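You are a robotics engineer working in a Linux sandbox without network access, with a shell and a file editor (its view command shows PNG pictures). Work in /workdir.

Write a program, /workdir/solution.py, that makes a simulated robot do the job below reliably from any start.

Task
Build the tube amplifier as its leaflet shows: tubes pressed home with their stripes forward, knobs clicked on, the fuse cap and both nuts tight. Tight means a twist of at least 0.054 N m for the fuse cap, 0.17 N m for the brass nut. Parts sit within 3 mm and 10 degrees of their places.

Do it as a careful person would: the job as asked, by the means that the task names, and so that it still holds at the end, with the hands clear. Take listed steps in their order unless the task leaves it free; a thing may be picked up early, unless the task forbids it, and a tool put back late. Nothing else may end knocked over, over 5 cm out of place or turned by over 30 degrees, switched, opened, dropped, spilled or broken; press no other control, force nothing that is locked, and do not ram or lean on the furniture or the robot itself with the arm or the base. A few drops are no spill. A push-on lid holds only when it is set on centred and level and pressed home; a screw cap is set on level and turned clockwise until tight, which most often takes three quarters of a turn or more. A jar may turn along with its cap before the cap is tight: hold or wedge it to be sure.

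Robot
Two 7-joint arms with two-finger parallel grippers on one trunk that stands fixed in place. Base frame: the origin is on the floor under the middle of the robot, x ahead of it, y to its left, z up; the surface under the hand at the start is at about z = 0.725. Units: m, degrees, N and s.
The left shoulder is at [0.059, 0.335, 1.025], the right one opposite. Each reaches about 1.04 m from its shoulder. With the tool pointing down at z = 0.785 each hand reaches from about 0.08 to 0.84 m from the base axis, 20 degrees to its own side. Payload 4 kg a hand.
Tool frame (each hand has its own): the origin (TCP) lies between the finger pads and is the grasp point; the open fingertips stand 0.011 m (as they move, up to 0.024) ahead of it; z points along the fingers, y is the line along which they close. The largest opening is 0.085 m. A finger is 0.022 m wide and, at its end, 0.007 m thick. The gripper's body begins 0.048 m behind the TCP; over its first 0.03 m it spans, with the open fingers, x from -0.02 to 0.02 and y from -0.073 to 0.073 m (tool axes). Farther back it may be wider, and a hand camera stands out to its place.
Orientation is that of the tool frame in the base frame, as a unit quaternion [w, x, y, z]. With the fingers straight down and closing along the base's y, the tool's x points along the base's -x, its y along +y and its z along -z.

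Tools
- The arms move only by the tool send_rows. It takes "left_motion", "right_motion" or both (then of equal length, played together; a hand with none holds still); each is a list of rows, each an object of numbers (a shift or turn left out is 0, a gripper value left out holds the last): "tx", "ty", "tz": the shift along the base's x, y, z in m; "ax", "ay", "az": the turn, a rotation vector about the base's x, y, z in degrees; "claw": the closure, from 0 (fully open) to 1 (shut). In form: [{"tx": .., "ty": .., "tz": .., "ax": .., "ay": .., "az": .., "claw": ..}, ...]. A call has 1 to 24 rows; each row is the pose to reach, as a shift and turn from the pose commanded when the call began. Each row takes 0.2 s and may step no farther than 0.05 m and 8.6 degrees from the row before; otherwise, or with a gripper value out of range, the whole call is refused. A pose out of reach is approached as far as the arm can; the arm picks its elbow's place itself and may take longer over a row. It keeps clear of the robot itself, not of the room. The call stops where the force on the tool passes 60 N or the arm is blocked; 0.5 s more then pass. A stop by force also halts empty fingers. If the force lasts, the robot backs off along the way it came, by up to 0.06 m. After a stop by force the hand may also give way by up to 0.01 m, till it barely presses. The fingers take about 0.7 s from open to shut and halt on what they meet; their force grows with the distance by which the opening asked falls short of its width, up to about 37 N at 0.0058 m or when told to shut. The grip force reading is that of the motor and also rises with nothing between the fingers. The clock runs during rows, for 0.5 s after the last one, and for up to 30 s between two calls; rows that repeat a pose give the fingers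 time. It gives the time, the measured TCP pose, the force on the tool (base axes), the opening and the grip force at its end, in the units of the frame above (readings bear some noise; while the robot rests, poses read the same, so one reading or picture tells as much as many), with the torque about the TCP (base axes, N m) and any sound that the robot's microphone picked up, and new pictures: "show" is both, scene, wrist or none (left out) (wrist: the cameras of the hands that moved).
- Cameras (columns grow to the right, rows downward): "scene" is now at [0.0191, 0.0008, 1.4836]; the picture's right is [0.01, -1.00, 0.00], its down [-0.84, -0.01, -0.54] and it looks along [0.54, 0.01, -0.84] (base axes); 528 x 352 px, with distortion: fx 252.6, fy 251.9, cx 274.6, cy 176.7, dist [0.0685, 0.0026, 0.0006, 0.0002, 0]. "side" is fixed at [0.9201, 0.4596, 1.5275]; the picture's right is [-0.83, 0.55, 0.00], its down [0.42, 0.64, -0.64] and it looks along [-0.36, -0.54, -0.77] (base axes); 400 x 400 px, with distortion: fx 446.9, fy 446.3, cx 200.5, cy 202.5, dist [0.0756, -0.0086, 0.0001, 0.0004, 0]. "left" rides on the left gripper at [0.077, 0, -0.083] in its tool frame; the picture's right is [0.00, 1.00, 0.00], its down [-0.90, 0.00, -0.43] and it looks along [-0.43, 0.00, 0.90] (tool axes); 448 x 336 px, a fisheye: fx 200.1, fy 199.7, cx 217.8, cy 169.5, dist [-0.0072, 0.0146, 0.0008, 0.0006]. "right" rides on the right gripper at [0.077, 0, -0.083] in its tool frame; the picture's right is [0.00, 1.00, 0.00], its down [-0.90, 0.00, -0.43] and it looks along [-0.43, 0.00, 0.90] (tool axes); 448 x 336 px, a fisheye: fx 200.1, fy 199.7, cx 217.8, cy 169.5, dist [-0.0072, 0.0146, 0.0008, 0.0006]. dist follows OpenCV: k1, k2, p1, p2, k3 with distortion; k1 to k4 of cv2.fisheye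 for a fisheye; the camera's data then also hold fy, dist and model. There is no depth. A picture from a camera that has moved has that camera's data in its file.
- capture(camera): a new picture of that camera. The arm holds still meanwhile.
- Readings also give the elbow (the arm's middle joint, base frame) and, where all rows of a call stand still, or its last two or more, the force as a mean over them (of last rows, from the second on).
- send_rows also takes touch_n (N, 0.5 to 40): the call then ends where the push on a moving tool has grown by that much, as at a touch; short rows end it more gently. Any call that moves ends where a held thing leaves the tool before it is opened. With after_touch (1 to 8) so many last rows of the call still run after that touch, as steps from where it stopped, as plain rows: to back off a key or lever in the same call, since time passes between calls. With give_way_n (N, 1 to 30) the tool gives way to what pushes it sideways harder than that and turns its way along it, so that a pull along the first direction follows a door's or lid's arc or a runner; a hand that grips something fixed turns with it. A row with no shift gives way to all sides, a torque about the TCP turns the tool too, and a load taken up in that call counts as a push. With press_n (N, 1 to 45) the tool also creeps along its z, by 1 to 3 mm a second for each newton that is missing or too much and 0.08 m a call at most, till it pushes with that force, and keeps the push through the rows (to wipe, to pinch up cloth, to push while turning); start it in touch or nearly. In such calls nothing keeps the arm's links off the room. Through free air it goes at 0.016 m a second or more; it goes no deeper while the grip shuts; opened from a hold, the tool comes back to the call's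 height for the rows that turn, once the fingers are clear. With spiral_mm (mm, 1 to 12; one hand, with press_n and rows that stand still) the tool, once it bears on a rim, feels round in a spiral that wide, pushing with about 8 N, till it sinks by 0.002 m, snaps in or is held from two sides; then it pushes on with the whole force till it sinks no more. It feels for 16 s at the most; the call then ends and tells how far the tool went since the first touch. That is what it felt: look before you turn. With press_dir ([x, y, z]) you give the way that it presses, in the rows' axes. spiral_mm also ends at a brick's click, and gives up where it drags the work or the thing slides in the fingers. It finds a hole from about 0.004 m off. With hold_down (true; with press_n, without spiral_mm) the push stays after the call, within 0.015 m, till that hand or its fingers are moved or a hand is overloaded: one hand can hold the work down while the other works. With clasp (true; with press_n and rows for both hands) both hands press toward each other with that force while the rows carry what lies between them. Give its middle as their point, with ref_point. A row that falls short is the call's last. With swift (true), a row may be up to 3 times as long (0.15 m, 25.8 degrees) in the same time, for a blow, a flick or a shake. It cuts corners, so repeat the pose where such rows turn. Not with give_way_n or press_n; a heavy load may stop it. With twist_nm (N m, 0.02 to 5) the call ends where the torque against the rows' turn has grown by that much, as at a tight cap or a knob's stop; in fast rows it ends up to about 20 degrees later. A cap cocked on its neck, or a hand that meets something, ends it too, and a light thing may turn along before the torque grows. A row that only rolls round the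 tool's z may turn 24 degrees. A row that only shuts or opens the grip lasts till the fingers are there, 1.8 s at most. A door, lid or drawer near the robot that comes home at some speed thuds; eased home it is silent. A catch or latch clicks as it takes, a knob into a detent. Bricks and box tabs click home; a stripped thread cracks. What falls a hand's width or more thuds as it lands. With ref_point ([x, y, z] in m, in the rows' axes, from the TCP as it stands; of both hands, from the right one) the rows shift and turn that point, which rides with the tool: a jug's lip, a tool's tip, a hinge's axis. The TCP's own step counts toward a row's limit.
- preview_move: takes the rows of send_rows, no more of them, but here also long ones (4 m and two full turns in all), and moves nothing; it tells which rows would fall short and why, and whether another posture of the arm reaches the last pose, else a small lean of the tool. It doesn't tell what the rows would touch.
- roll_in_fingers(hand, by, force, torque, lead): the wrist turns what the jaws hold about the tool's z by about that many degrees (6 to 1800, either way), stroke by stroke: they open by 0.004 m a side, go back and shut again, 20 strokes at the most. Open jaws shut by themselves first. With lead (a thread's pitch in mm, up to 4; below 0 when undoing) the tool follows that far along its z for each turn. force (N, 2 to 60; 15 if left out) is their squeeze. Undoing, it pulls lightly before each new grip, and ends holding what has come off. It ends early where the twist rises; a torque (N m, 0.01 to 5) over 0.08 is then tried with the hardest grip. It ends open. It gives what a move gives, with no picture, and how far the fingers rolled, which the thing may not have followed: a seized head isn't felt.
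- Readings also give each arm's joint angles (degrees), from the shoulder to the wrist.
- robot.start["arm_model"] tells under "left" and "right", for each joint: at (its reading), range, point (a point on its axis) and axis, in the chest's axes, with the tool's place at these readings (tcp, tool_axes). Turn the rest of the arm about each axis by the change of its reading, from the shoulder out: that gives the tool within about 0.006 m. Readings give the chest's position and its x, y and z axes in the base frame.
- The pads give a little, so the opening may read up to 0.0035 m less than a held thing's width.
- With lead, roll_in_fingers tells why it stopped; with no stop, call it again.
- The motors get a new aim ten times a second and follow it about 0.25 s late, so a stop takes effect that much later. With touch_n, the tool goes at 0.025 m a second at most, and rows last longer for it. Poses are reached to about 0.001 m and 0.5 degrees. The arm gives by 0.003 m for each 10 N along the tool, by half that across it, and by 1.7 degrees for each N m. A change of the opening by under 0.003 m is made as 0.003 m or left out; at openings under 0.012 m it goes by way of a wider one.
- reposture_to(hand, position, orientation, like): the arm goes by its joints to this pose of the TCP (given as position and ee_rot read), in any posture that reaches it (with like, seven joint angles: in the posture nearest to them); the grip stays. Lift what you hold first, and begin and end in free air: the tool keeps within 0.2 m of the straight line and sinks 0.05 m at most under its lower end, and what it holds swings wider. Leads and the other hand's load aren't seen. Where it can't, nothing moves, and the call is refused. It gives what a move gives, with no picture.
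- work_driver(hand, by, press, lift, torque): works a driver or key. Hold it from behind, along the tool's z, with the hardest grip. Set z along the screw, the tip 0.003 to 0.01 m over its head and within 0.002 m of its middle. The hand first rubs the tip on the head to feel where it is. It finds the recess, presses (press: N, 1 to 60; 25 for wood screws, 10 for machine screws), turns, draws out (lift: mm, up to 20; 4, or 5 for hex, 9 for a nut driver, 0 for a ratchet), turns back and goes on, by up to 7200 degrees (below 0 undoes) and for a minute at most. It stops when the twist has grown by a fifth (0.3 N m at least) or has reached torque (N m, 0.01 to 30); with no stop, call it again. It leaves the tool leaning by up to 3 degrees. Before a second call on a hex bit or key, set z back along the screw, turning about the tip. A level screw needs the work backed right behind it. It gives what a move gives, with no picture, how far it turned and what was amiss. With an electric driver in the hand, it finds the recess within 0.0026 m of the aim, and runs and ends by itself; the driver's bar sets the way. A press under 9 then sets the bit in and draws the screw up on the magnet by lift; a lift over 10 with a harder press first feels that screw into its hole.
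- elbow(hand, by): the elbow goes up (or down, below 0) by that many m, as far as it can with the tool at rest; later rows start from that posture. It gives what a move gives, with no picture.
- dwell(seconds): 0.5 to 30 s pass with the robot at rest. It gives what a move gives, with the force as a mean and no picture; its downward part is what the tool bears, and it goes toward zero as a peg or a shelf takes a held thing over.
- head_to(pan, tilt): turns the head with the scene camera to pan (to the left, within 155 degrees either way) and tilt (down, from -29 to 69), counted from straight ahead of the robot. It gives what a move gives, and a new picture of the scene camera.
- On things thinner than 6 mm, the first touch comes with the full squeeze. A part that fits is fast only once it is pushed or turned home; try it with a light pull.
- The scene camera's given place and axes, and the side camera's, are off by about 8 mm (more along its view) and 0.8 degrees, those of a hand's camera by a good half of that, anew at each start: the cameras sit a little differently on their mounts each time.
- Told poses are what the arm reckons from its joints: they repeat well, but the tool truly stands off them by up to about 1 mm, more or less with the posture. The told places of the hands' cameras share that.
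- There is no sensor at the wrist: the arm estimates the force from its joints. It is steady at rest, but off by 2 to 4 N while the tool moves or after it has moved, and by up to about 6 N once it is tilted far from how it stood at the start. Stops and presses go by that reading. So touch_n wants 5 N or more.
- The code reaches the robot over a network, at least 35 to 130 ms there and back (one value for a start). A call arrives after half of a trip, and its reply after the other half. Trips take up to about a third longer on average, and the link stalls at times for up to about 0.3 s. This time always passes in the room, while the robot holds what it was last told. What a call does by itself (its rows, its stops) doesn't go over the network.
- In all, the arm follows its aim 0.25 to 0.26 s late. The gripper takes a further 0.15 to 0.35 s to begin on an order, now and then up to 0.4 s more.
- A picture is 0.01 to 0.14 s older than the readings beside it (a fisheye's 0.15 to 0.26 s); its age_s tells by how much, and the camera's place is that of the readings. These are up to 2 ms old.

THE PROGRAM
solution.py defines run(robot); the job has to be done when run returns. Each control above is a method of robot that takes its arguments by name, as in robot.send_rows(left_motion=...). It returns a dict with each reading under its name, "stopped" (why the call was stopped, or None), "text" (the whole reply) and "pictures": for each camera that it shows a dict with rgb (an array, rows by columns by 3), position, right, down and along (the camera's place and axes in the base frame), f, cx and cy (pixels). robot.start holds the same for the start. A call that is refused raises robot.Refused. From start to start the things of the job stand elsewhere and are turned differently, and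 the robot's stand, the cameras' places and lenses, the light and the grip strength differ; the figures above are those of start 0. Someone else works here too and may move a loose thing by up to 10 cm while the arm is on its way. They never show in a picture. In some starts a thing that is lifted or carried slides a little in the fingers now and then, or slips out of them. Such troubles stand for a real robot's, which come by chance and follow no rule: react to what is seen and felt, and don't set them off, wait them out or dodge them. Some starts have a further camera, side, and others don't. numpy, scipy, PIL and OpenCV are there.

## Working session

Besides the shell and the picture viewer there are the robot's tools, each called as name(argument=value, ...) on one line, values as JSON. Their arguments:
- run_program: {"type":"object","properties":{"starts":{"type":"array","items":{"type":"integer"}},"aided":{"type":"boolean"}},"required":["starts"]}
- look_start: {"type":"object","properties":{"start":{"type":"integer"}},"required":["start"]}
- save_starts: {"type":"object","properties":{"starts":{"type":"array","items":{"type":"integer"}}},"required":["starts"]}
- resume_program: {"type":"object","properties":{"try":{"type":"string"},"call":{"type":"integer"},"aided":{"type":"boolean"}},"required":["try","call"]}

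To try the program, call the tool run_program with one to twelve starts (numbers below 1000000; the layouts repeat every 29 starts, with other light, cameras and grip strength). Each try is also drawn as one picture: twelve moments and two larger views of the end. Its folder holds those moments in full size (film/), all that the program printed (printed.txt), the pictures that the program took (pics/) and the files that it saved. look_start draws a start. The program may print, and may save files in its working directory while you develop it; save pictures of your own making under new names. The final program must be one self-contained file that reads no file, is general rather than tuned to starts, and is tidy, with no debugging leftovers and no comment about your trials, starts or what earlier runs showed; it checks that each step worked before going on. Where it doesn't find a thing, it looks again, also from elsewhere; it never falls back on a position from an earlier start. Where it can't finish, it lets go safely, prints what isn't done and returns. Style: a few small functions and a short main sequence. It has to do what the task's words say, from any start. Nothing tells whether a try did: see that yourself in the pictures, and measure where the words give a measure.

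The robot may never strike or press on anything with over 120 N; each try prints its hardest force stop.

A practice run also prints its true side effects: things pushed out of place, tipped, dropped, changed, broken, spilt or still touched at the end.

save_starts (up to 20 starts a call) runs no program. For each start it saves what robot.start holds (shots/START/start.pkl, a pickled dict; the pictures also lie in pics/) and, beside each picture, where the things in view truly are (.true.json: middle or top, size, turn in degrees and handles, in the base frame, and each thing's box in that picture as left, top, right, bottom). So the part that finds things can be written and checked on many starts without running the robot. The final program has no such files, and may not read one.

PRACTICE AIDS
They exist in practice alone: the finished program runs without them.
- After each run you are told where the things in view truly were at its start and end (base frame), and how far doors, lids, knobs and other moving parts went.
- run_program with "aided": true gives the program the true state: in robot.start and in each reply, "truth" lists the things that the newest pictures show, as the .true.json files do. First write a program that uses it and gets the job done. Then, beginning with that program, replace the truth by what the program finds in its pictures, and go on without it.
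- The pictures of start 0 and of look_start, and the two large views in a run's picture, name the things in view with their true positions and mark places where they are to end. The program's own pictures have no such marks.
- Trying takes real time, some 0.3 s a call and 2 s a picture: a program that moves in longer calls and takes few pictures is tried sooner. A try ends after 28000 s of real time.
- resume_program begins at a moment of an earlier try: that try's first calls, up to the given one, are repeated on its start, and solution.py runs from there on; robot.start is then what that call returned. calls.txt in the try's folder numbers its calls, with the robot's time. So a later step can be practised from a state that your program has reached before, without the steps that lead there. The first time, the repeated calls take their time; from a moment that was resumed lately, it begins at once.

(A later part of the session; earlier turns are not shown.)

View /workdir/v/a.png

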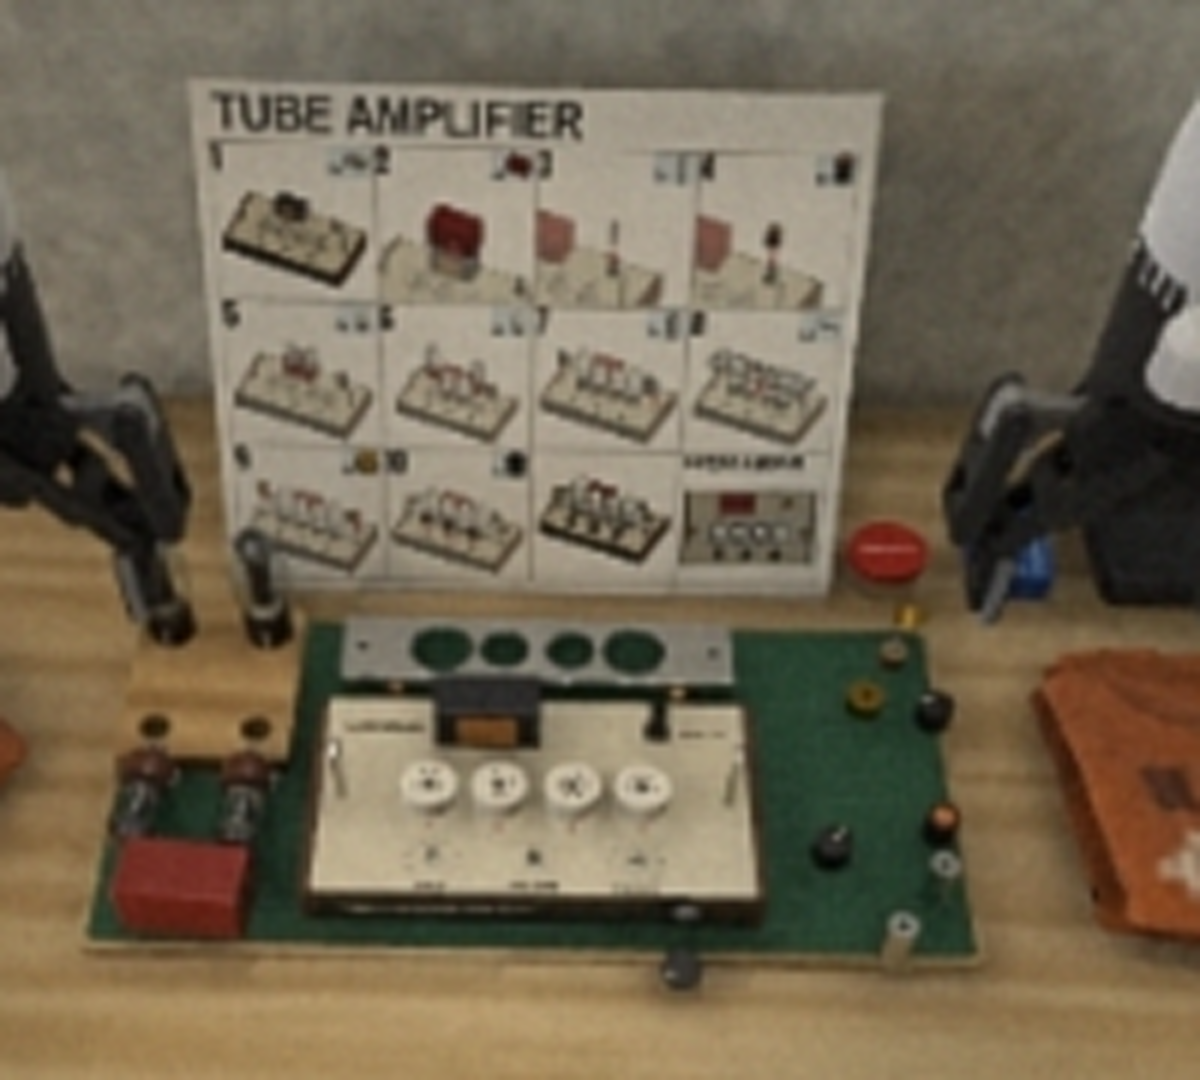

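View /workdir/v/b.png

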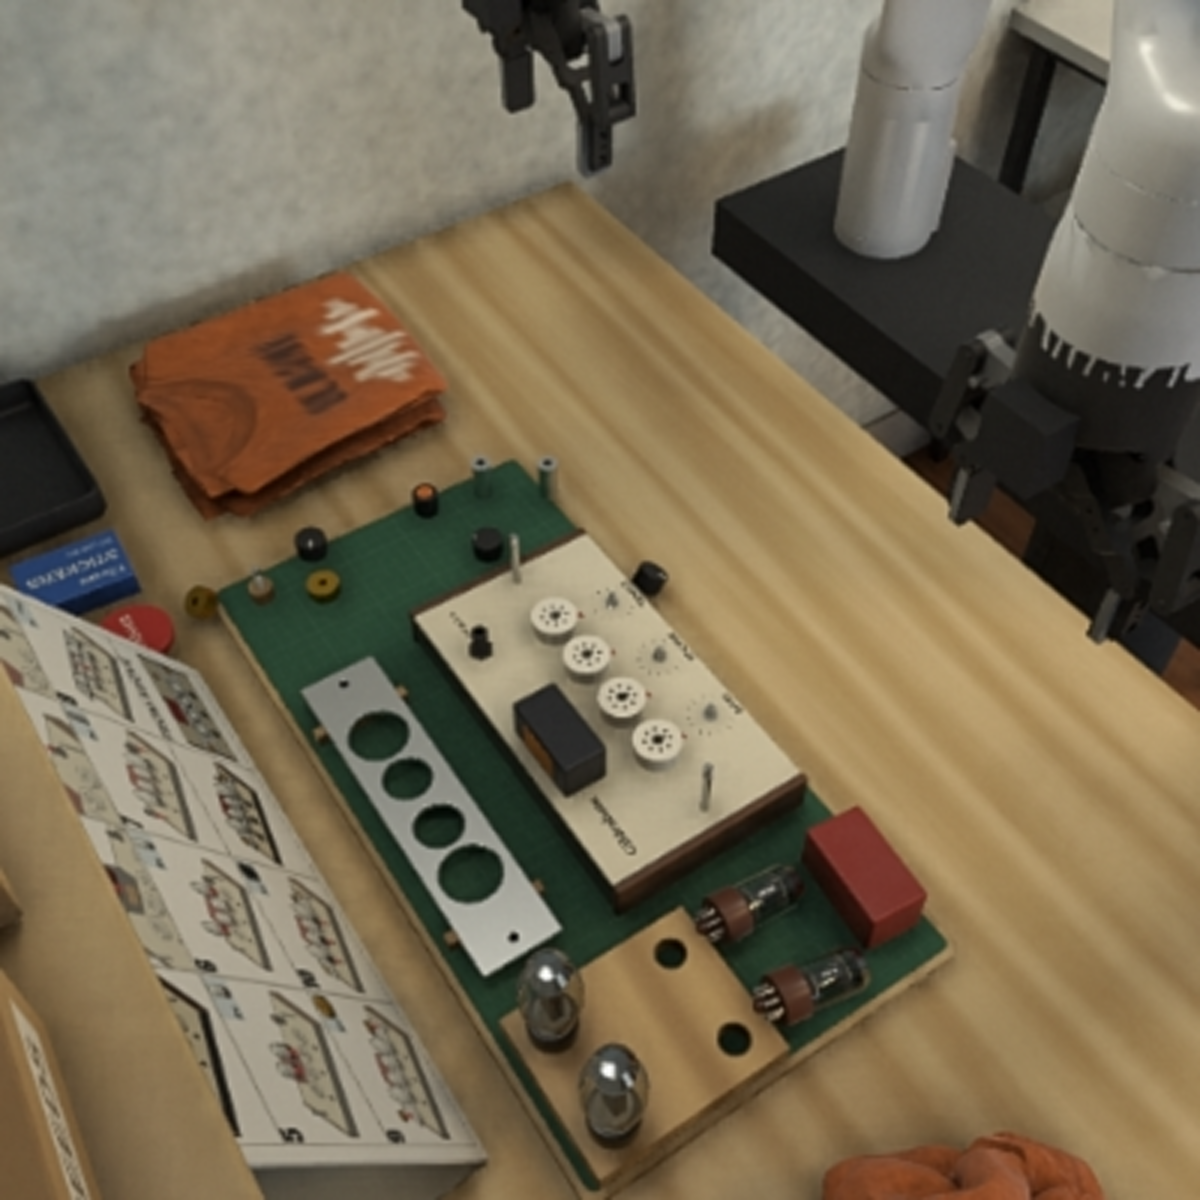

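View /workdir/v/c.png

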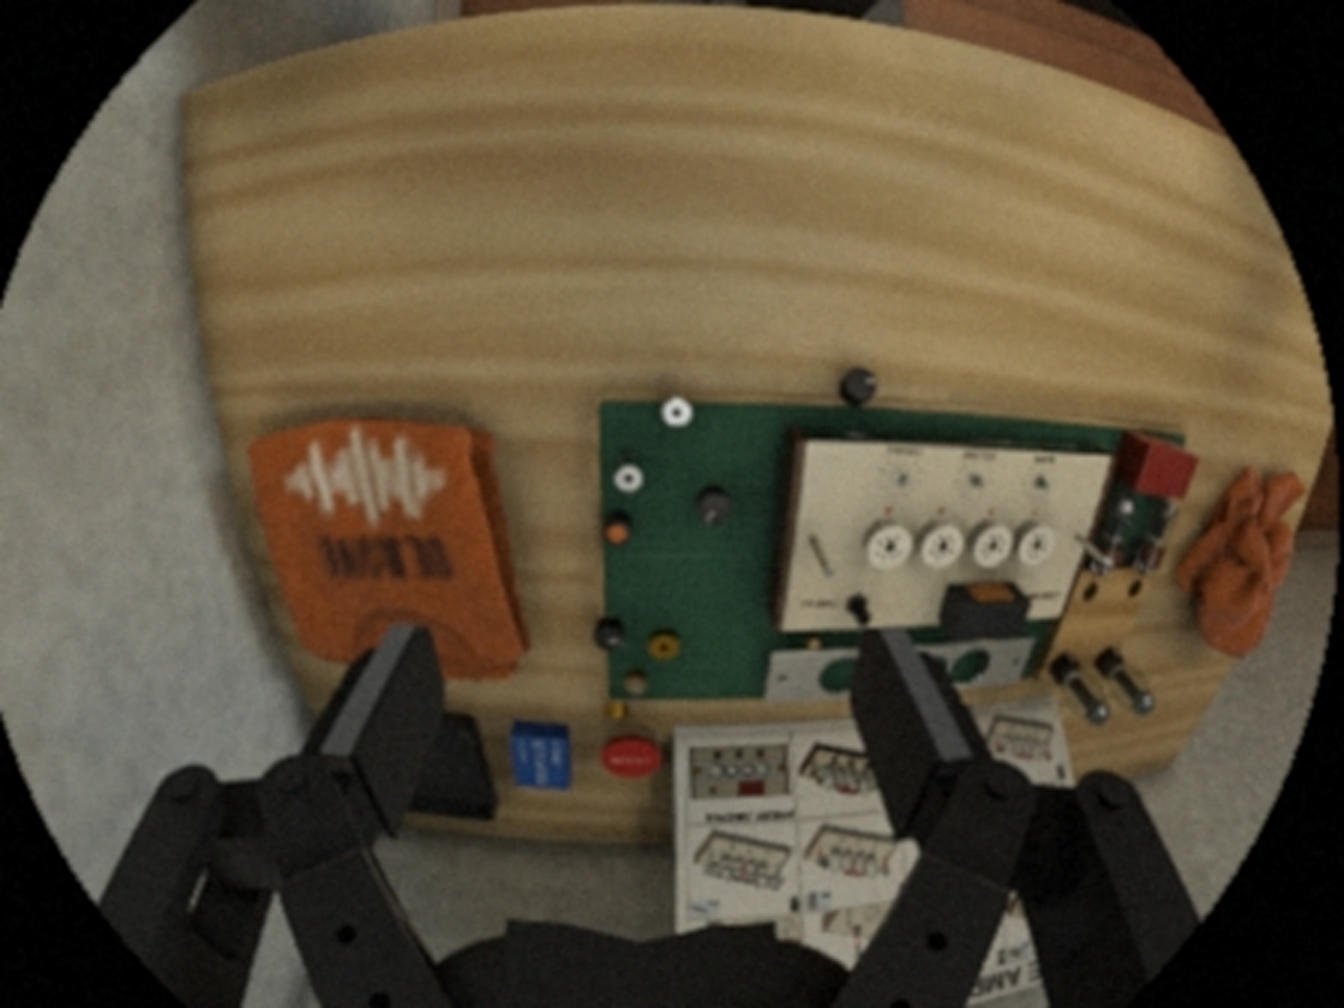

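```bash
cd /workdir; cat > truth.py <<'E'
import json,glob
def things(s):
    out={}
    for f in sorted(glob.glob(f'shots/{s}/pics/*.true.json')):
        for th in json.load(open(f))['things']:
            k=(th['name'],tuple(th.get('centre',th.get('top',[]))))
            out[k]=th
    return list(out.values())
if __name__=='__main__':
  for s in range(29):
    print(s)
    for th in sorted(things(s),key=lambda t:t['name']):
        if 'size' not in th: print('   ??',th); continue
        print('  %-18s'%th['name'],th['centre'],th['yaw'],th['tilt'],th['foot_top_z'], th['size'] if s==0 else '', {k:v for k,v in th.items() if k not in('name','centre','size','yaw','tilt','foot_top_z','box')} or '')
E
python3 truth.py | head -330
```

```text
0
  amplifier chassis  [0.614, -0.002, 0.778] -90.0 0 [0.735, 0.821] [0.274, 0.152, 0.086] 
  amplifier knob     [0.595, -0.186, 0.743] -125.0 0 [0.735, 0.752] [0.024, 0.024, 0.017] 
  amplifier knob     [0.508, -0.089, 0.739] 14.0 32 [0.724, 0.753] [0.024, 0.024, 0.017] 
  amplifier knob     [0.71, -0.264, 0.743] -21.0 0 [0.735, 0.752] [0.024, 0.024, 0.017] 
  brass nut          [0.721, -0.22, 0.741] -43.0 0 [0.735, 0.747] [0.022, 0.022, 0.012] 
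  brass nut          [0.804, -0.261, 0.737] 131.0 40 [0.722, 0.752] [0.022, 0.022, 0.012] 
  fuse               [0.762, -0.243, 0.751] -90.0 0 [0.735, 0.767] [0.006, 0.006, 0.032] 
  fuse cap           [0.613, -0.254, 0.745] 76.0 0 [0.735, 0.755] [0.02, 0.02, 0.02] 
  guard plate        [0.754, -0.003, 0.749] -90.0 0 [0.747, 0.752] [0.258, 0.056, 0.005] 
  large tube         [0.766, 0.24, 0.787] -90.0 0 [0.738, 0.836] [0.038, 0.038, 0.098] 
  large tube         [0.765, 0.176, 0.787] -90.0 0 [0.738, 0.836] [0.038, 0.038, 0.098] 
  small tube         [0.623, 0.24, 0.752] 172.0 95 [0.733, 0.771] [0.032, 0.032, 0.077] 
  small tube         [0.62, 0.178, 0.752] 177.0 95 [0.733, 0.771] [0.032, 0.032, 0.077] 
  spacer             [0.565, -0.244, 0.752] 119.0 0 [0.735, 0.769] [0.015, 0.015, 0.034] 
  spacer             [0.52, -0.214, 0.752] -91.0 0 [0.735, 0.769] [0.015, 0.015, 0.034] 
  transformer cover  [0.55, 0.204, 0.755] 84.0 0 [0.735, 0.775] [0.074, 0.042, 0.04] 
1
  amplifier chassis  [0.613, 0.052, 0.778] -90.0 0 [0.735, 0.821]  
  amplifier knob     [0.622, -0.228, 0.739] -31.0 35 [0.722, 0.755]  
  amplifier knob     [0.575, -0.209, 0.743] 104.0 0 [0.735, 0.752]  
  amplifier knob     [0.685, -0.24, 0.737] -21.0 93 [0.723, 0.751]  
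  brass nut          [0.67, -0.143, 0.741] -118.0 0 [0.735, 0.747]  
  brass nut          [0.771, -0.148, 0.741] -148.0 0 [0.735, 0.747]  
  fuse cap           [0.614, -0.109, 0.745] 89.0 0 [0.735, 0.755]  
  guard plate        [0.753, 0.052, 0.749] -90.0 0 [0.747, 0.752]  
  large tube         [0.792, 0.39, 0.744] 81.0 90 [0.722, 0.766]  
  large tube         [0.763, 0.231, 0.787] -90.0 0 [0.738, 0.836]  
   ?? {'name': 'orange t-shirt', 'centre': [0.679, 0.483, 0.752], 'corners': [[0.553, 0.449, 0.73], [0.676, 0.374, 0.728], [0.788, 0.522, 0.744], [0.702, 0.617, 0.731]], 'top_z': 0.811, 'own_corners': [[0.663, 0.414, 0.726], [0.568, 0.549, 0.732], [0.705, 0.559, 0.727], [0.692, 0.481, 0.726]], 'lies_open': 0.2, 'neck': [0.707, 0.545, 0.731], 'box': [269, 92, 362, 151]}
  small tube         [0.508, 0.332, 0.74] -45.0 92 [0.721, 0.759]  
  small tube         [0.678, 0.231, 0.776] -90.0 0 [0.738, 0.815]  
  spacer             [0.629, -0.175, 0.752] 20.0 0 [0.735, 0.769]  
  spacer             [0.506, -0.032, 0.742] 11.0 0 [0.725, 0.759]  
  transformer cover  [0.603, 0.293, 0.755] 8.0 0 [0.735, 0.775]  
2
  amplifier chassis  [0.486, 0.026, 0.776] 17.0 2 [0.728, 0.823]  
  amplifier knob     [0.564, -0.289, 0.737] 135.0 89 [0.723, 0.751]  
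  amplifier knob     [0.529, -0.252, 0.743] 141.0 0 [0.735, 0.752]  
  amplifier knob     [0.45, -0.233, 0.737] -86.0 93 [0.72, 0.754]  
  brass nut          [0.579, -0.144, 0.741] -18.0 0 [0.735, 0.747]  
  brass nut          [0.613, -0.185, 0.741] 168.0 0 [0.735, 0.747]  
  fuse cap           [0.637, -0.137, 0.745] -104.0 0 [0.735, 0.755]  
  green work mat     [0.608, 0.002, 0.738] -90.0 0 [0.725, 0.751]  
  guard plate        [0.703, 0.002, 0.749] -90.0 0 [0.747, 0.752]  
  large tube         [0.713, 0.245, 0.787] -90.0 0 [0.738, 0.836]  
  large tube         [0.569, 0.182, 0.774] -77.0 41 [0.722, 0.825]  
  small tube         [0.424, 0.222, 0.74] 163.0 92 [0.717, 0.763]  
  small tube         [0.585, 0.255, 0.75] -17.0 92 [0.731, 0.77]  
  spacer             [0.688, -0.181, 0.752] -84.0 0 [0.735, 0.769]  
  spacer             [0.586, -0.231, 0.752] 110.0 0 [0.735, 0.769]  
  transformer cover  [0.522, 0.217, 0.755] -91.0 0 [0.735, 0.775]  
3
  amplifier chassis  [0.46, -0.057, 0.774] -172.0 3 [0.724, 0.825]  
  amplifier knob     [0.653, -0.215, 0.743] -178.0 0 [0.735, 0.752]  
  amplifier knob     [0.588, -0.198, 0.743] 66.0 0 [0.735, 0.752]  
  amplifier knob     [0.659, -0.28, 0.743] 133.0 0 [0.735, 0.752]  
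  brass nut          [0.736, -0.243, 0.741] 98.0 0 [0.735, 0.747]  
  brass nut          [0.604, -0.286, 0.741] 13.0 0 [0.735, 0.747]  
  fuse cap           [0.495, -0.222, 0.745] 86.0 0 [0.735, 0.755]  
  guard plate        [0.711, -0.083, 0.749] -89.0 0 [0.747, 0.752]  
  large tube         [0.718, 0.16, 0.787] -89.0 0 [0.738, 0.836]  
  large tube         [0.719, 0.096, 0.787] -89.0 0 [0.738, 0.836]  
   ?? {'name': 'orange t-shirt', 'centre': [0.629, 0.333, 0.752], 'corners': [[0.503, 0.299, 0.73], [0.626, 0.224, 0.728], [0.738, 0.373, 0.744], [0.652, 0.467, 0.731]], 'top_z': 0.811, 'own_corners': [[0.613, 0.264, 0.726], [0.518, 0.399, 0.732], [0.655, 0.41, 0.727], [0.642, 0.331, 0.726]], 'lies_open': 0.2, 'neck': [0.656, 0.395, 0.731], 'box': [258, 85, 360, 152]}
  small tube         [0.557, 0.168, 0.75] 94.0 92 [0.727, 0.773]  
  small tube         [0.59, 0.103, 0.75] 165.0 92 [0.731, 0.77]  
  spacer             [0.644, -0.138, 0.752] -100.0 0 [0.735, 0.769]  
  spacer             [0.494, -0.274, 0.752] -155.0 0 [0.735, 0.769]  
  transformer cover  [0.456, 0.172, 0.75] 54.0 15 [0.725, 0.774]  
4
  amplifier chassis  [0.627, -0.095, 0.778] -90.0 0 [0.735, 0.821]  
  amplifier knob     [0.734, -0.356, 0.743] 141.0 0 [0.735, 0.752]  
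  amplifier knob     [0.672, -0.288, 0.743] 48.0 0 [0.735, 0.752]  
  amplifier knob     [0.659, -0.334, 0.743] 176.0 0 [0.735, 0.752]  
  brass nut          [0.605, -0.364, 0.741] 77.0 0 [0.735, 0.747]  
  brass nut          [0.541, -0.38, 0.731] 28.0 0 [0.725, 0.737]  
  fuse cap           [0.51, -0.267, 0.735] -90.0 90 [0.721, 0.749]  
  guard plate        [0.767, -0.096, 0.749] -90.0 0 [0.747, 0.752]  
  large tube         [0.754, 0.272, 0.743] -88.0 86 [0.718, 0.769]  
  large tube         [0.779, 0.083, 0.787] -90.0 0 [0.738, 0.836]  
   ?? {'name': 'orange t-shirt', 'centre': [0.679, 0.333, 0.752], 'corners': [[0.553, 0.299, 0.73], [0.676, 0.224, 0.728], [0.786, 0.4, 0.768], [0.702, 0.467, 0.731]], 'top_z': 0.812, 'own_corners': [[0.663, 0.264, 0.726], [0.568, 0.399, 0.732], [0.705, 0.41, 0.727], [0.692, 0.331, 0.726]], 'lies_open': 0.2, 'neck': [0.706, 0.396, 0.731], 'box': [260, 96, 356, 156]}
  small tube         [0.64, 0.142, 0.75] 143.0 92 [0.731, 0.77]  
  small tube         [0.431, 0.13, 0.741] 172.0 92 [0.719, 0.762]  
  spacer             [0.537, -0.314, 0.752] -28.0 0 [0.735, 0.769]  
  spacer             [0.612, -0.329, 0.752] -157.0 0 [0.735, 0.769]  
  transformer cover  [0.53, 0.188, 0.751] 79.0 11 [0.725, 0.777]  
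5
  amplifier chassis  [0.563, -0.048, 0.778] -90.0 0 [0.735, 0.821]  
  amplifier knob     [0.608, -0.215, 0.743] -29.0 0 [0.735, 0.752]  
  amplifier knob     [0.487, -0.364, 0.733] 8.0 180 [0.725, 0.742]  
  amplifier knob     [0.585, -0.267, 0.743] -71.0 0 [0.735, 0.752]  
  brass nut          [0.667, -0.229, 0.741] 48.0 0 [0.735, 0.747]  
  brass nut          [0.555, -0.331, 0.731] -177.0 0 [0.725, 0.737]  
  fuse               [0.713, -0.288, 0.751] -90.0 0 [0.735, 0.767]  
  fuse cap           [0.713, -0.228, 0.745] -90.0 0 [0.735, 0.755]  
  guard plate        [0.703, -0.048, 0.749] -90.0 0 [0.747, 0.752]  
  large tube         [0.713, 0.195, 0.787] -90.0 0 [0.738, 0.836]  
  large tube         [0.713, 0.131, 0.787] -90.0 0 [0.738, 0.836]  
  small tube         [0.643, 0.256, 0.74] 73.0 92 [0.716, 0.764]  
  small tube         [0.556, 0.123, 0.75] 103.0 92 [0.731, 0.77]  
  spacer             [0.457, -0.142, 0.742] 177.0 0 [0.725, 0.759]  
  spacer             [0.672, -0.341, 0.732] -179.0 90 [0.725, 0.74]  
  transformer cover  [0.5, 0.203, 0.755] 91.0 0 [0.735, 0.775]  
6
  amplifier chassis  [0.544, 0.011, 0.776] 23.0 2 [0.728, 0.823]  
  amplifier knob     [0.64, -0.301, 0.733] -42.0 180 [0.725, 0.742]  
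  amplifier knob     [0.504, -0.209, 0.733] 140.0 0 [0.725, 0.742]  
  amplifier knob     [0.655, -0.155, 0.743] -128.0 0 [0.735, 0.752]  
  brass nut          [0.591, -0.215, 0.741] -90.0 0 [0.735, 0.747]  
  brass nut          [0.588, -0.141, 0.741] -10.0 0 [0.735, 0.747]  
  folded orange t-shirt [0.643, -0.441, 0.756] -89.0 0 [0.746, 0.766]  
  fuse cap           [0.751, -0.278, 0.735] 12.0 0 [0.725, 0.745]  
  guard plate        [0.753, 0.002, 0.749] -90.0 0 [0.747, 0.752]  
  large tube         [0.763, 0.245, 0.787] -90.0 0 [0.738, 0.836]  
  large tube         [0.763, 0.181, 0.787] -90.0 0 [0.738, 0.836]  
  small tube         [0.671, 0.322, 0.744] -163.0 83 [0.719, 0.769]  
  small tube         [0.624, 0.193, 0.75] 153.0 92 [0.731, 0.77]  
  spacer             [0.695, -0.208, 0.752] 43.0 0 [0.735, 0.769]  
  spacer             [0.807, -0.07, 0.742] -58.0 0 [0.725, 0.759]  
  transformer cover  [0.54, 0.179, 0.755] -172.0 0 [0.735, 0.775]  
7
  amplifier chassis  [0.45, -0.031, 0.774] -159.0 3 [0.724, 0.825]  
  amplifier knob     [0.555, -0.228, 0.743] -179.0 0 [0.735, 0.752]  
  amplifier knob     [0.502, -0.227, 0.743] 9.0 0 [0.735, 0.752]  
  amplifier knob     [0.665, -0.231, 0.743] -141.0 0 [0.735, 0.752]  
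  brass nut          [0.743, -0.325, 0.737] 137.0 40 [0.722, 0.752]  
  brass nut          [0.676, -0.274, 0.741] -5.0 0 [0.735, 0.747]  
  fuse cap           [0.573, -0.306, 0.745] 71.0 0 [0.735, 0.755]  
  green work mat     [0.608, -0.048, 0.738] -90.0 0 [0.725, 0.751]  
  guard plate        [0.703, -0.048, 0.749] -90.0 0 [0.747, 0.752]  
  large tube         [0.315, 0.222, 0.744] 166.0 86 [0.714, 0.774]  
  large tube         [0.675, 0.25, 0.743] 105.0 86 [0.713, 0.774]  
  small tube         [0.571, 0.273, 0.741] -129.0 92 [0.721, 0.76]  
  small tube         [0.77, 0.148, 0.76] -99.0 54 [0.722, 0.798]  
  spacer             [0.756, -0.177, 0.742] -87.0 0 [0.725, 0.759]  
  spacer             [0.46, -0.296, 0.742] -97.0 0 [0.725, 0.759]  
  transformer cover  [0.555, 0.138, 0.755] -10.0 0 [0.735, 0.775]  
8
  amplifier chassis  [0.497, -0.118, 0.776] 2.0 1 [0.729, 0.822]  
  amplifier knob     [0.5, -0.264, 0.743] 145.0 0 [0.735, 0.752]  
  amplifier knob     [0.488, -0.341, 0.737] -171.0 93 [0.723, 0.751]  
  amplifier knob     [0.663, -0.278, 0.743] -174.0 0 [0.735, 0.752]  
  brass nut          [0.583, -0.228, 0.741] -13.0 0 [0.735, 0.747]  
  brass nut          [0.622, -0.285, 0.741] 73.0 0 [0.735, 0.747]  
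  folded orange t-shirt [0.593, -0.491, 0.756] -89.0 0 [0.746, 0.766]  
  fuse cap           [0.77, -0.271, 0.735] -87.0 88 [0.72, 0.749]  
  guard plate        [0.703, -0.048, 0.749] -90.0 0 [0.747, 0.752]  
  large tube         [0.495, 0.042, 0.754] 77.0 90 [0.732, 0.776]  
  large tube         [0.539, 0.28, 0.744] -69.0 90 [0.721, 0.768]  
  small tube         [0.567, 0.068, 0.75] -118.0 92 [0.731, 0.77]  
  small tube         [0.677, 0.247, 0.74] 58.0 92 [0.721, 0.76]  
  spacer             [0.735, -0.33, 0.742] 38.0 0 [0.725, 0.759]  
  spacer             [0.757, -0.185, 0.742] 173.0 0 [0.725, 0.759]  
  transformer cover  [0.487, 0.143, 0.755] -131.0 0 [0.735, 0.775]  
9
  amplifier chassis  [0.479, -0.062, 0.775] -160.0 2 [0.727, 0.823]  
  amplifier knob     [0.489, -0.212, 0.743] -106.0 0 [0.735, 0.752]  
  amplifier knob     [0.432, -0.312, 0.733] 112.0 180 [0.725, 0.742]  
  amplifier knob     [0.65, -0.325, 0.739] 67.0 36 [0.722, 0.755]  
  brass nut          [0.572, -0.309, 0.741] -10.0 0 [0.735, 0.747]  
  brass nut          [0.67, -0.284, 0.741] 0.0 0 [0.735, 0.747]  
  fuse cap           [0.714, -0.195, 0.745] 99.0 0 [0.735, 0.755]  
  green work mat     [0.608, -0.044, 0.738] -89.0 0 [0.725, 0.751]  
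  guard plate        [0.703, -0.042, 0.749] -89.0 0 [0.747, 0.752]  
  large tube         [0.708, 0.201, 0.787] -89.0 0 [0.738, 0.836]  
  large tube         [0.71, 0.137, 0.787] -89.0 0 [0.738, 0.836]  
  small tube         [0.624, 0.199, 0.776] -89.0 0 [0.738, 0.815]  
  small tube         [0.482, 0.307, 0.74] -98.0 92 [0.721, 0.76]  
  spacer             [0.621, -0.279, 0.752] -108.0 0 [0.735, 0.769]  
  spacer             [0.514, -0.274, 0.752] -7.0 0 [0.735, 0.769]  
  transformer cover  [0.488, 0.115, 0.755] -8.0 0 [0.735, 0.775]  
10
  amplifier chassis  [0.563, 0.052, 0.778] -90.0 0 [0.735, 0.821]  
  amplifier knob     [0.55, -0.112, 0.743] -94.0 0 [0.735, 0.752]  
  amplifier knob     [0.532, -0.194, 0.743] 156.0 0 [0.735, 0.752]  
  amplifier knob     [0.455, -0.089, 0.738] -66.0 34 [0.724, 0.752]  
  brass nut          [0.463, -0.223, 0.737] 44.0 39 [0.725, 0.748]  
  brass nut          [0.755, -0.142, 0.737] -154.0 38 [0.724, 0.751]  
  fuse               [0.713, -0.188, 0.751] -90.0 0 [0.735, 0.767]  
  fuse cap           [0.743, -0.245, 0.735] -12.0 88 [0.72, 0.749]  
  guard plate        [0.703, 0.052, 0.749] -90.0 0 [0.747, 0.752]  
  large tube         [0.555, 0.26, 0.754] 134.0 90 [0.732, 0.776]  
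  large tube         [0.713, 0.231, 0.787] -90.0 0 [0.738, 0.836]  
  small tube         [0.627, 0.354, 0.74] 92.0 92 [0.717, 0.763]  
  small tube         [0.628, 0.231, 0.776] -90.0 0 [0.738, 0.815]  
  spacer             [0.594, -0.174, 0.752] 22.0 0 [0.735, 0.769]  
  spacer             [0.704, -0.161, 0.752] 166.0 0 [0.735, 0.769]  
  transformer cover  [0.482, 0.282, 0.755] -180.0 0 [0.735, 0.775]  
11
  amplifier chassis  [0.519, -0.011, 0.778] 94.0 0 [0.735, 0.821]  
  amplifier knob     [0.528, -0.188, 0.743] -108.0 0 [0.735, 0.752]  
  amplifier knob     [0.635, -0.214, 0.743] -179.0 0 [0.735, 0.752]  
  amplifier knob     [0.597, -0.202, 0.743] -88.0 0 [0.735, 0.752]  
  brass nut          [0.56, -0.333, 0.731] -23.0 0 [0.725, 0.737]  
  brass nut          [0.65, -0.282, 0.741] 161.0 0 [0.735, 0.747]  
  fuse               [0.712, -0.252, 0.751] -90.0 0 [0.735, 0.767]  
  fuse cap           [0.63, -0.054, 0.745] -121.0 0 [0.735, 0.755]  
  guard plate        [0.7, -0.012, 0.749] -90.0 0 [0.747, 0.752]  
  large tube         [0.575, 0.223, 0.754] 7.0 90 [0.732, 0.776]  
  large tube         [0.709, 0.167, 0.787] -90.0 0 [0.738, 0.836]  
  small tube         [0.633, 0.067, 0.75] -13.0 92 [0.731, 0.77]  
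  small tube         [0.624, 0.166, 0.776] -90.0 0 [0.738, 0.815]  
  spacer             [0.558, -0.257, 0.752] -150.0 0 [0.735, 0.769]  
  spacer             [0.744, -0.187, 0.752] 20.0 0 [0.735, 0.769]  
  transformer cover  [0.492, 0.21, 0.755] 114.0 0 [0.735, 0.775]  
12
  amplifier chassis  [0.526, -0.007, 0.775] 35.0 3 [0.724, 0.826]  
  amplifier knob     [0.67, -0.28, 0.733] 136.0 0 [0.725, 0.742]  
  amplifier knob     [0.539, -0.181, 0.743] 72.0 0 [0.735, 0.752]  
  amplifier knob     [0.713, -0.182, 0.743] 13.0 0 [0.735, 0.752]  
  brass nut          [0.604, -0.192, 0.741] 169.0 0 [0.735, 0.747]  
  brass nut          [0.771, -0.186, 0.741] 168.0 0 [0.735, 0.747]  
  fuse cap           [0.597, -0.228, 0.745] -92.0 0 [0.735, 0.755]  
  green work mat     [0.661, 0.009, 0.738] -89.0 0 [0.725, 0.751]  
  guard plate        [0.756, 0.011, 0.749] -89.0 0 [0.747, 0.752]  
  large tube         [0.836, 0.251, 0.744] -33.0 90 [0.722, 0.766]  
  large tube         [0.763, 0.19, 0.787] -89.0 0 [0.738, 0.836]  
  small tube         [0.649, 0.314, 0.741] 97.0 92 [0.721, 0.76]  
  small tube         [0.71, 0.341, 0.74] -10.0 92 [0.721, 0.76]  
  spacer             [0.73, -0.287, 0.732] -178.0 90 [0.722, 0.743]  
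  spacer             [0.747, -0.14, 0.752] 62.0 0 [0.735, 0.769]  
  transformer cover  [0.557, 0.22, 0.755] -98.0 0 [0.735, 0.775]  
13
  amplifier chassis  [0.563, 0.002, 0.778] -90.0 0 [0.735, 0.821]  
  amplifier knob     [0.518, -0.166, 0.743] -33.0 0 [0.735, 0.752]  
  amplifier knob     [0.456, -0.195, 0.738] 19.0 28 [0.724, 0.753]  
  amplifier knob     [0.515, -0.279, 0.738] -64.0 30 [0.723, 0.754]  
  brass nut          [0.564, -0.172, 0.741] -22.0 0 [0.735, 0.747]  
  brass nut          [0.603, -0.281, 0.731] -103.0 0 [0.725, 0.737]  
  folded orange t-shirt [0.593, -0.441, 0.756] -89.0 0 [0.746, 0.766]  
  fuse cap           [0.665, -0.252, 0.745] -52.0 0 [0.735, 0.755]  
  guard plate        [0.703, 0.002, 0.749] -90.0 0 [0.747, 0.752]  
  large tube         [0.713, 0.245, 0.787] -90.0 0 [0.738, 0.836]  
  large tube         [0.713, 0.181, 0.787] -90.0 0 [0.738, 0.836]  
  small tube         [0.622, 0.183, 0.776] 13.0 0 [0.738, 0.815]  
  small tube         [0.528, 0.336, 0.741] -62.0 92 [0.717, 0.764]  
  spacer             [0.516, -0.231, 0.752] -157.0 0 [0.735, 0.769]  
  spacer             [0.456, -0.255, 0.742] -174.0 0 [0.725, 0.759]  
  transformer cover  [0.488, 0.244, 0.755] -118.0 0 [0.735, 0.775]  
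14
  amplifier chassis  [0.51, 0.027, 0.775] 2.0 3 [0.724, 0.826]  
  amplifier knob     [0.529, -0.232, 0.743] -98.0 0 [0.735, 0.752]  
  amplifier knob     [0.583, -0.089, 0.743] 40.0 0 [0.735, 0.752]  
  amplifier knob     [0.602, -0.244, 0.743] 117.0 0 [0.735, 0.752]  
  brass nut          [0.691, 0.014, 0.741] -153.0 0 [0.735, 0.747]  
  brass nut          [0.798, -0.278, 0.731] 42.0 0 [0.725, 0.737]  
  folded orange t-shirt [0.643, -0.441, 0.756] -89.0 0 [0.746, 0.766]  
  fuse cap           [0.635, -0.088, 0.745] -70.0 0 [0.735, 0.755]  
  guard plate        [0.749, 0.018, 0.749] -90.0 0 [0.747, 0.752]  
  large tube         [0.759, 0.261, 0.787] -90.0 0 [0.738, 0.836]  
  large tube         [0.624, 0.264, 0.754] 2.0 90 [0.732, 0.776]  
  small tube         [0.566, 0.267, 0.75] -19.0 92 [0.731, 0.77]  
  small tube         [0.569, 0.182, 0.751] -20.0 92 [0.731, 0.77]  
  spacer             [0.776, -0.197, 0.752] -78.0 0 [0.735, 0.769]  
  spacer             [0.719, -0.132, 0.752] -91.0 0 [0.735, 0.769]  
  transformer cover  [0.5, 0.19, 0.752] -119.0 12 [0.725, 0.78]  
15
  amplifier chassis  [0.563, -0.048, 0.778] -90.0 0 [0.735, 0.821]  
  amplifier knob     [0.505, -0.243, 0.743] -91.0 0 [0.735, 0.752]  
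  amplifier knob     [0.498, -0.288, 0.743] -90.0 0 [0.735, 0.752]  
  amplifier knob     [0.674, -0.264, 0.743] 165.0 0 [0.735, 0.752]  
  brass nut          [0.455, -0.001, 0.735] -83.0 27 [0.725, 0.746]  
  brass nut          [0.459, -0.314, 0.736] 85.0 33 [0.725, 0.748]  
  fuse cap           [0.743, -0.204, 0.745] -57.0 0 [0.735, 0.755]  
  green work mat     [0.608, -0.048, 0.738] -90.0 0 [0.725, 0.751]  
  guard plate        [0.703, -0.048, 0.749] -90.0 0 [0.747, 0.752]  
  large tube         [0.713, 0.195, 0.787] -90.0 0 [0.738, 0.836]  
  large tube         [0.713, 0.131, 0.787] -90.0 0 [0.738, 0.836]  
  small tube         [0.667, 0.287, 0.74] 163.0 92 [0.717, 0.763]  
  small tube         [0.559, 0.158, 0.75] -34.0 92 [0.731, 0.77]  
  spacer             [0.676, -0.342, 0.732] -179.0 90 [0.725, 0.74]  
  spacer             [0.567, -0.29, 0.752] 117.0 0 [0.735, 0.769]  
  transformer cover  [0.52, 0.232, 0.753] -18.0 16 [0.725, 0.781]  
16
  amplifier chassis  [0.613, 0.002, 0.778] -90.0 0 [0.735, 0.821]  
  amplifier knob     [0.548, -0.283, 0.733] 138.0 0 [0.725, 0.742]  
  amplifier knob     [0.54, -0.195, 0.743] -165.0 0 [0.735, 0.752]  
  amplifier knob     [0.583, -0.174, 0.743] 165.0 0 [0.735, 0.752]  
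  brass nut          [0.723, -0.225, 0.741] -84.0 0 [0.735, 0.747]  
  brass nut          [0.636, -0.2, 0.741] 22.0 0 [0.735, 0.747]  
  fuse cap           [0.742, -0.164, 0.745] 145.0 0 [0.735, 0.755]  
  guard plate        [0.753, 0.002, 0.749] -90.0 0 [0.747, 0.752]  
  large tube         [0.737, 0.332, 0.743] 83.0 86 [0.713, 0.774]  
  large tube         [0.651, 0.308, 0.743] 45.0 86 [0.718, 0.769]  
   ?? {'name': 'orange t-shirt', 'centre': [0.679, 0.433, 0.752], 'corners': [[0.553, 0.399, 0.73], [0.676, 0.325, 0.728], [0.788, 0.473, 0.744], [0.702, 0.567, 0.731]], 'top_z': 0.811, 'own_corners': [[0.663, 0.364, 0.726], [0.568, 0.499, 0.732], [0.705, 0.51, 0.727], [0.692, 0.431, 0.726]], 'lies_open': 0.2, 'neck': [0.706, 0.496, 0.731], 'box': [137, 331, 264, 405]}
  small tube         [0.498, 0.262, 0.745] -143.0 79 [0.721, 0.77]  
  small tube         [0.566, 0.259, 0.75] 110.0 92 [0.726, 0.774]  
  spacer             [0.697, -0.169, 0.752] 138.0 0 [0.735, 0.769]  
  spacer             [0.681, -0.222, 0.752] 20.0 0 [0.735, 0.769]  
  transformer cover  [0.479, 0.189, 0.746] -91.0 90 [0.725, 0.767]  
17
  amplifier chassis  [0.454, -0.13, 0.774] -175.0 3 [0.724, 0.825]  
  amplifier knob     [0.701, -0.255, 0.743] -103.0 0 [0.735, 0.752]  
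  amplifier knob     [0.486, -0.342, 0.743] 35.0 0 [0.735, 0.752]  
  amplifier knob     [0.539, -0.378, 0.739] -160.0 32 [0.723, 0.754]  
  brass nut          [0.657, -0.278, 0.741] 89.0 0 [0.735, 0.747]  
  brass nut          [0.758, -0.357, 0.736] 92.0 32 [0.725, 0.747]  
  fuse               [0.713, -0.338, 0.751] -90.0 0 [0.735, 0.767]  
  fuse cap           [0.621, -0.32, 0.745] -64.0 0 [0.735, 0.755]  
  guard plate        [0.703, -0.098, 0.749] -90.0 0 [0.747, 0.752]  
  large tube         [0.727, 0.216, 0.744] 1.0 88 [0.716, 0.771]  
  large tube         [0.713, 0.081, 0.787] -90.0 0 [0.738, 0.836]  
  small tube         [0.622, 0.194, 0.74] 80.0 92 [0.721, 0.76]  
  small tube         [0.628, 0.081, 0.776] -90.0 0 [0.738, 0.815]  
  spacer             [0.534, -0.337, 0.752] -69.0 0 [0.735, 0.769]  
  spacer             [0.517, -0.287, 0.752] 72.0 0 [0.735, 0.769]  
  transformer cover  [0.444, 0.052, 0.751] -78.0 19 [0.725, 0.776]  
18
  amplifier chassis  [0.613, -0.148, 0.778] -90.0 0 [0.735, 0.821]  
  amplifier knob     [0.562, -0.344, 0.743] -169.0 0 [0.735, 0.752]  
  amplifier knob     [0.501, -0.407, 0.733] -113.0 0 [0.725, 0.742]  
  amplifier knob     [0.795, -0.337, 0.743] -116.0 0 [0.735, 0.752]  
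  brass nut          [0.652, -0.427, 0.736] 63.0 31 [0.724, 0.749]  
  brass nut          [0.731, -0.368, 0.741] -5.0 0 [0.735, 0.747]  
  fuse               [0.763, -0.388, 0.751] -90.0 0 [0.735, 0.767]  
  fuse cap           [0.676, -0.317, 0.745] 19.0 0 [0.735, 0.755]  
  guard plate        [0.753, -0.148, 0.749] -90.0 0 [0.747, 0.752]  
  large tube         [0.763, 0.095, 0.787] -90.0 0 [0.738, 0.836]  
  large tube         [0.763, 0.031, 0.787] -90.0 0 [0.738, 0.836]  
  small tube         [0.667, 0.138, 0.74] 87.0 92 [0.717, 0.763]  
  small tube         [0.605, 0.022, 0.75] 88.0 92 [0.726, 0.774]  
  spacer             [0.585, -0.383, 0.752] 3.0 0 [0.735, 0.769]  
  spacer             [0.807, -0.274, 0.742] 126.0 0 [0.725, 0.759]  
  transformer cover  [0.525, 0.076, 0.755] -79.0 0 [0.735, 0.775]  
19
  amplifier chassis  [0.504, -0.098, 0.775] -29.0 3 [0.725, 0.826]  
  amplifier knob     [0.534, -0.287, 0.743] 149.0 0 [0.735, 0.752]  
  amplifier knob     [0.625, -0.364, 0.733] 51.0 0 [0.725, 0.742]  
  amplifier knob     [0.714, -0.235, 0.743] -171.0 0 [0.735, 0.752]  
  brass nut          [0.739, -0.283, 0.741] -40.0 0 [0.735, 0.747]  
  brass nut          [0.635, -0.295, 0.741] 111.0 0 [0.735, 0.747]  Traceback (most recent call last):
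  File "/workdir/truth.py", line 14, in <module>
    print('  %-18s'%th['name'],th['centre'],th['yaw'],th['tilt'],th['foot_top_z'], th['size'] if s==0 else '', {k:v for k,v in th.items() if k not in('name','centre','size','yaw','tilt','foot_top_z','box')} or '')
    ~~~~~^^^^^^^^^^^^^^^^^^^^^^^^^^^^^^^^^^^^^^^^^^^^^^^^^^^^^^^^^^^^^^^^^^^^^^^^^^^^^^^^^^^^^^^^^^^^^^^^^^^^^^^^^^^^^^^^^^^^^^^^^^^^^^^^^^^^^^^^^^^^^^^^^^^^^^^^^^^^^^^^^^^^^^^^^^^^^^^^^^^^^^^^^^^^^^^^^^^^^^^^^^^^
BrokenPipeError: [Errno 32] Broken pipe
```

```bash
cd /workdir; python3 - <<'E'
from truth import things
import collections
for s in range(29):
    T=[t for t in things(s) if 'size' in t]
    o=f'{s}: '
    for n,ab in (('amplifier chassis','CH'),('transformer cover','cov'),('large tube','L'),('small tube','S'),('amplifier knob','K'),('brass nut','N'),('spacer','Sp'),('fuse cap','FC'),('fuse','F')):
        l=[t for t in T if t['name']==n]
        if ab=='CH': o+=f"CH{l[0]['centre'][:2]} y{l[0]['yaw']:.0f} t{l[0]['tilt']} "
        else: o+=ab+str([t['tilt'] for t in l]).replace(' ','')+' '
    print(o)
import cv2,numpy as np
for g in range(3):
    ims=[]
    for s in range(g*10,min(29,g*10+10)):
        im=cv2.imread(f'shots/{s}/pics/000_scene.png')[60:230,150:430]
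        im=cv2.resize(im,None,fx=2,fy=2,interpolation=cv2.INTER_CUBIC)
        cv2.putText(im,str(s),(5,25),0,0.9,(0,255,255),2); ims.append(im)
    while len(ims)<12: ims.append(ims[0]*0)
    cv2.imwrite(f'v/m{g}.png',np.vstack([np.hstack(ims[i*3:i*3+3]) for i in range(4)]))
E
```

```text
0: CH[0.614, -0.002] y-90 t0 cov[0] L[0,0] S[95,95] K[0,32,0] N[0,40] Sp[0,0] FC[0] F[0] 
1: CH[0.613, 0.052] y-90 t0 cov[0] L[90,0] S[92,0] K[35,0,93] N[0,0] Sp[0,0] FC[0] F[] 
2: CH[0.486, 0.026] y17 t2 cov[0] L[0,41] S[92,92] K[89,0,93] N[0,0] Sp[0,0] FC[0] F[] 
3: CH[0.46, -0.057] y-172 t3 cov[15] L[0,0] S[92,92] K[0,0,0] N[0,0] Sp[0,0] FC[0] F[] 
4: CH[0.627, -0.095] y-90 t0 cov[11] L[86,0] S[92,92] K[0,0,0] N[0,0] Sp[0,0] FC[90] F[] 
5: CH[0.563, -0.048] y-90 t0 cov[0] L[0,0] S[92,92] K[0,180,0] N[0,0] Sp[0,90] FC[0] F[0] 
6: CH[0.544, 0.011] y23 t2 cov[0] L[0,0] S[83,92] K[180,0,0] N[0,0] Sp[0,0] FC[0] F[] 
7: CH[0.45, -0.031] y-159 t3 cov[0] L[86,86] S[92,54] K[0,0,0] N[40,0] Sp[0,0] FC[0] F[] 
8: CH[0.497, -0.118] y2 t1 cov[0] L[90,90] S[92,92] K[0,93,0] N[0,0] Sp[0,0] FC[88] F[] 
9: CH[0.479, -0.062] y-160 t2 cov[0] L[0,0] S[0,92] K[0,180,36] N[0,0] Sp[0,0] FC[0] F[] 
10: CH[0.563, 0.052] y-90 t0 cov[0] L[90,0] S[92,0] K[0,0,34] N[39,38] Sp[0,0] FC[88] F[0] 
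11: CH[0.519, -0.011] y94 t0 cov[0] L[90,0] S[92,0] K[0,0,0] N[0,0] Sp[0,0] FC[0] F[0] 
12: CH[0.526, -0.007] y35 t3 cov[0] L[90,0] S[92,92] K[0,0,0] N[0,0] Sp[90,0] FC[0] F[] 
13: CH[0.563, 0.002] y-90 t0 cov[0] L[0,0] S[0,92] K[0,28,30] N[0,0] Sp[0,0] FC[0] F[] 
14: CH[0.51, 0.027] y2 t3 cov[12] L[0,90] S[92,92] K[0,0,0] N[0,0] Sp[0,0] FC[0] F[] 
15: CH[0.563, -0.048] y-90 t0 cov[16] L[0,0] S[92,92] K[0,0,0] N[27,33] Sp[90,0] FC[0] F[] 
16: CH[0.613, 0.002] y-90 t0 cov[90] L[86,86] S[79,92] K[0,0,0] N[0,0] Sp[0,0] FC[0] F[] 
17: CH[0.454, -0.13] y-175 t3 cov[19] L[88,0] S[92,0] K[0,0,32] N[0,32] Sp[0,0] FC[0] F[0] 
18: CH[0.613, -0.148] y-90 t0 cov[0] L[0,0] S[92,92] K[0,0,0] N[31,0] Sp[0,0] FC[0] F[0] 
19: CH[0.504, -0.098] y-29 t3 cov[0] L[90,0] S[108,92] K[0,0,0] N[0,0] Sp[0,90] FC[0] F[] 
20: CH[0.505, -0.008] y-25 t3 cov[0] L[86,86] S[92,92] K[0,0,93] N[0,0] Sp[0,0] FC[88] F[] 
21: CH[0.542, 0.007] y13 t2 cov[15] L[0,86] S[92,0] K[0,0,0] N[0,0] Sp[90,90] FC[87] F[] 
22: CH[0.566, -0.036] y-91 t0 cov[0] L[90,0] S[0,92] K[0,0,31] N[0,0] Sp[0,0] FC[0] F[] 
23: CH[0.483, -0.107] y11 t2 cov[0] L[0,0] S[0,78] K[0,0,0] N[0,30] Sp[0,73] FC[0] F[] 
24: CH[0.562, -0.098] y-91 t0 cov[15] L[102,0] S[92,92] K[0,29,0] N[0,0] Sp[0,0] FC[0] F[] 
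25: CH[0.522, -0.021] y-27 t2 cov[0] L[0,0] S[92,92] K[0,0,0] N[0,35] Sp[0,0] FC[0] F[] 
26: CH[0.56, 0.074] y-93 t0 cov[0] L[0,0] S[92,0] K[0,93,30] N[0,0] Sp[0,0] FC[88] F[] 
27: CH[0.613, 0.002] y-90 t0 cov[0] L[90,0] S[92,92] K[0,0,0] N[0,33] Sp[0,0] FC[0] F[] 
28: CH[0.474, -0.145] y-163 t2 cov[0] L[101,0] S[92,92] K[0,0,0] N[0,45] Sp[0,0] FC[0] F[0] 
```

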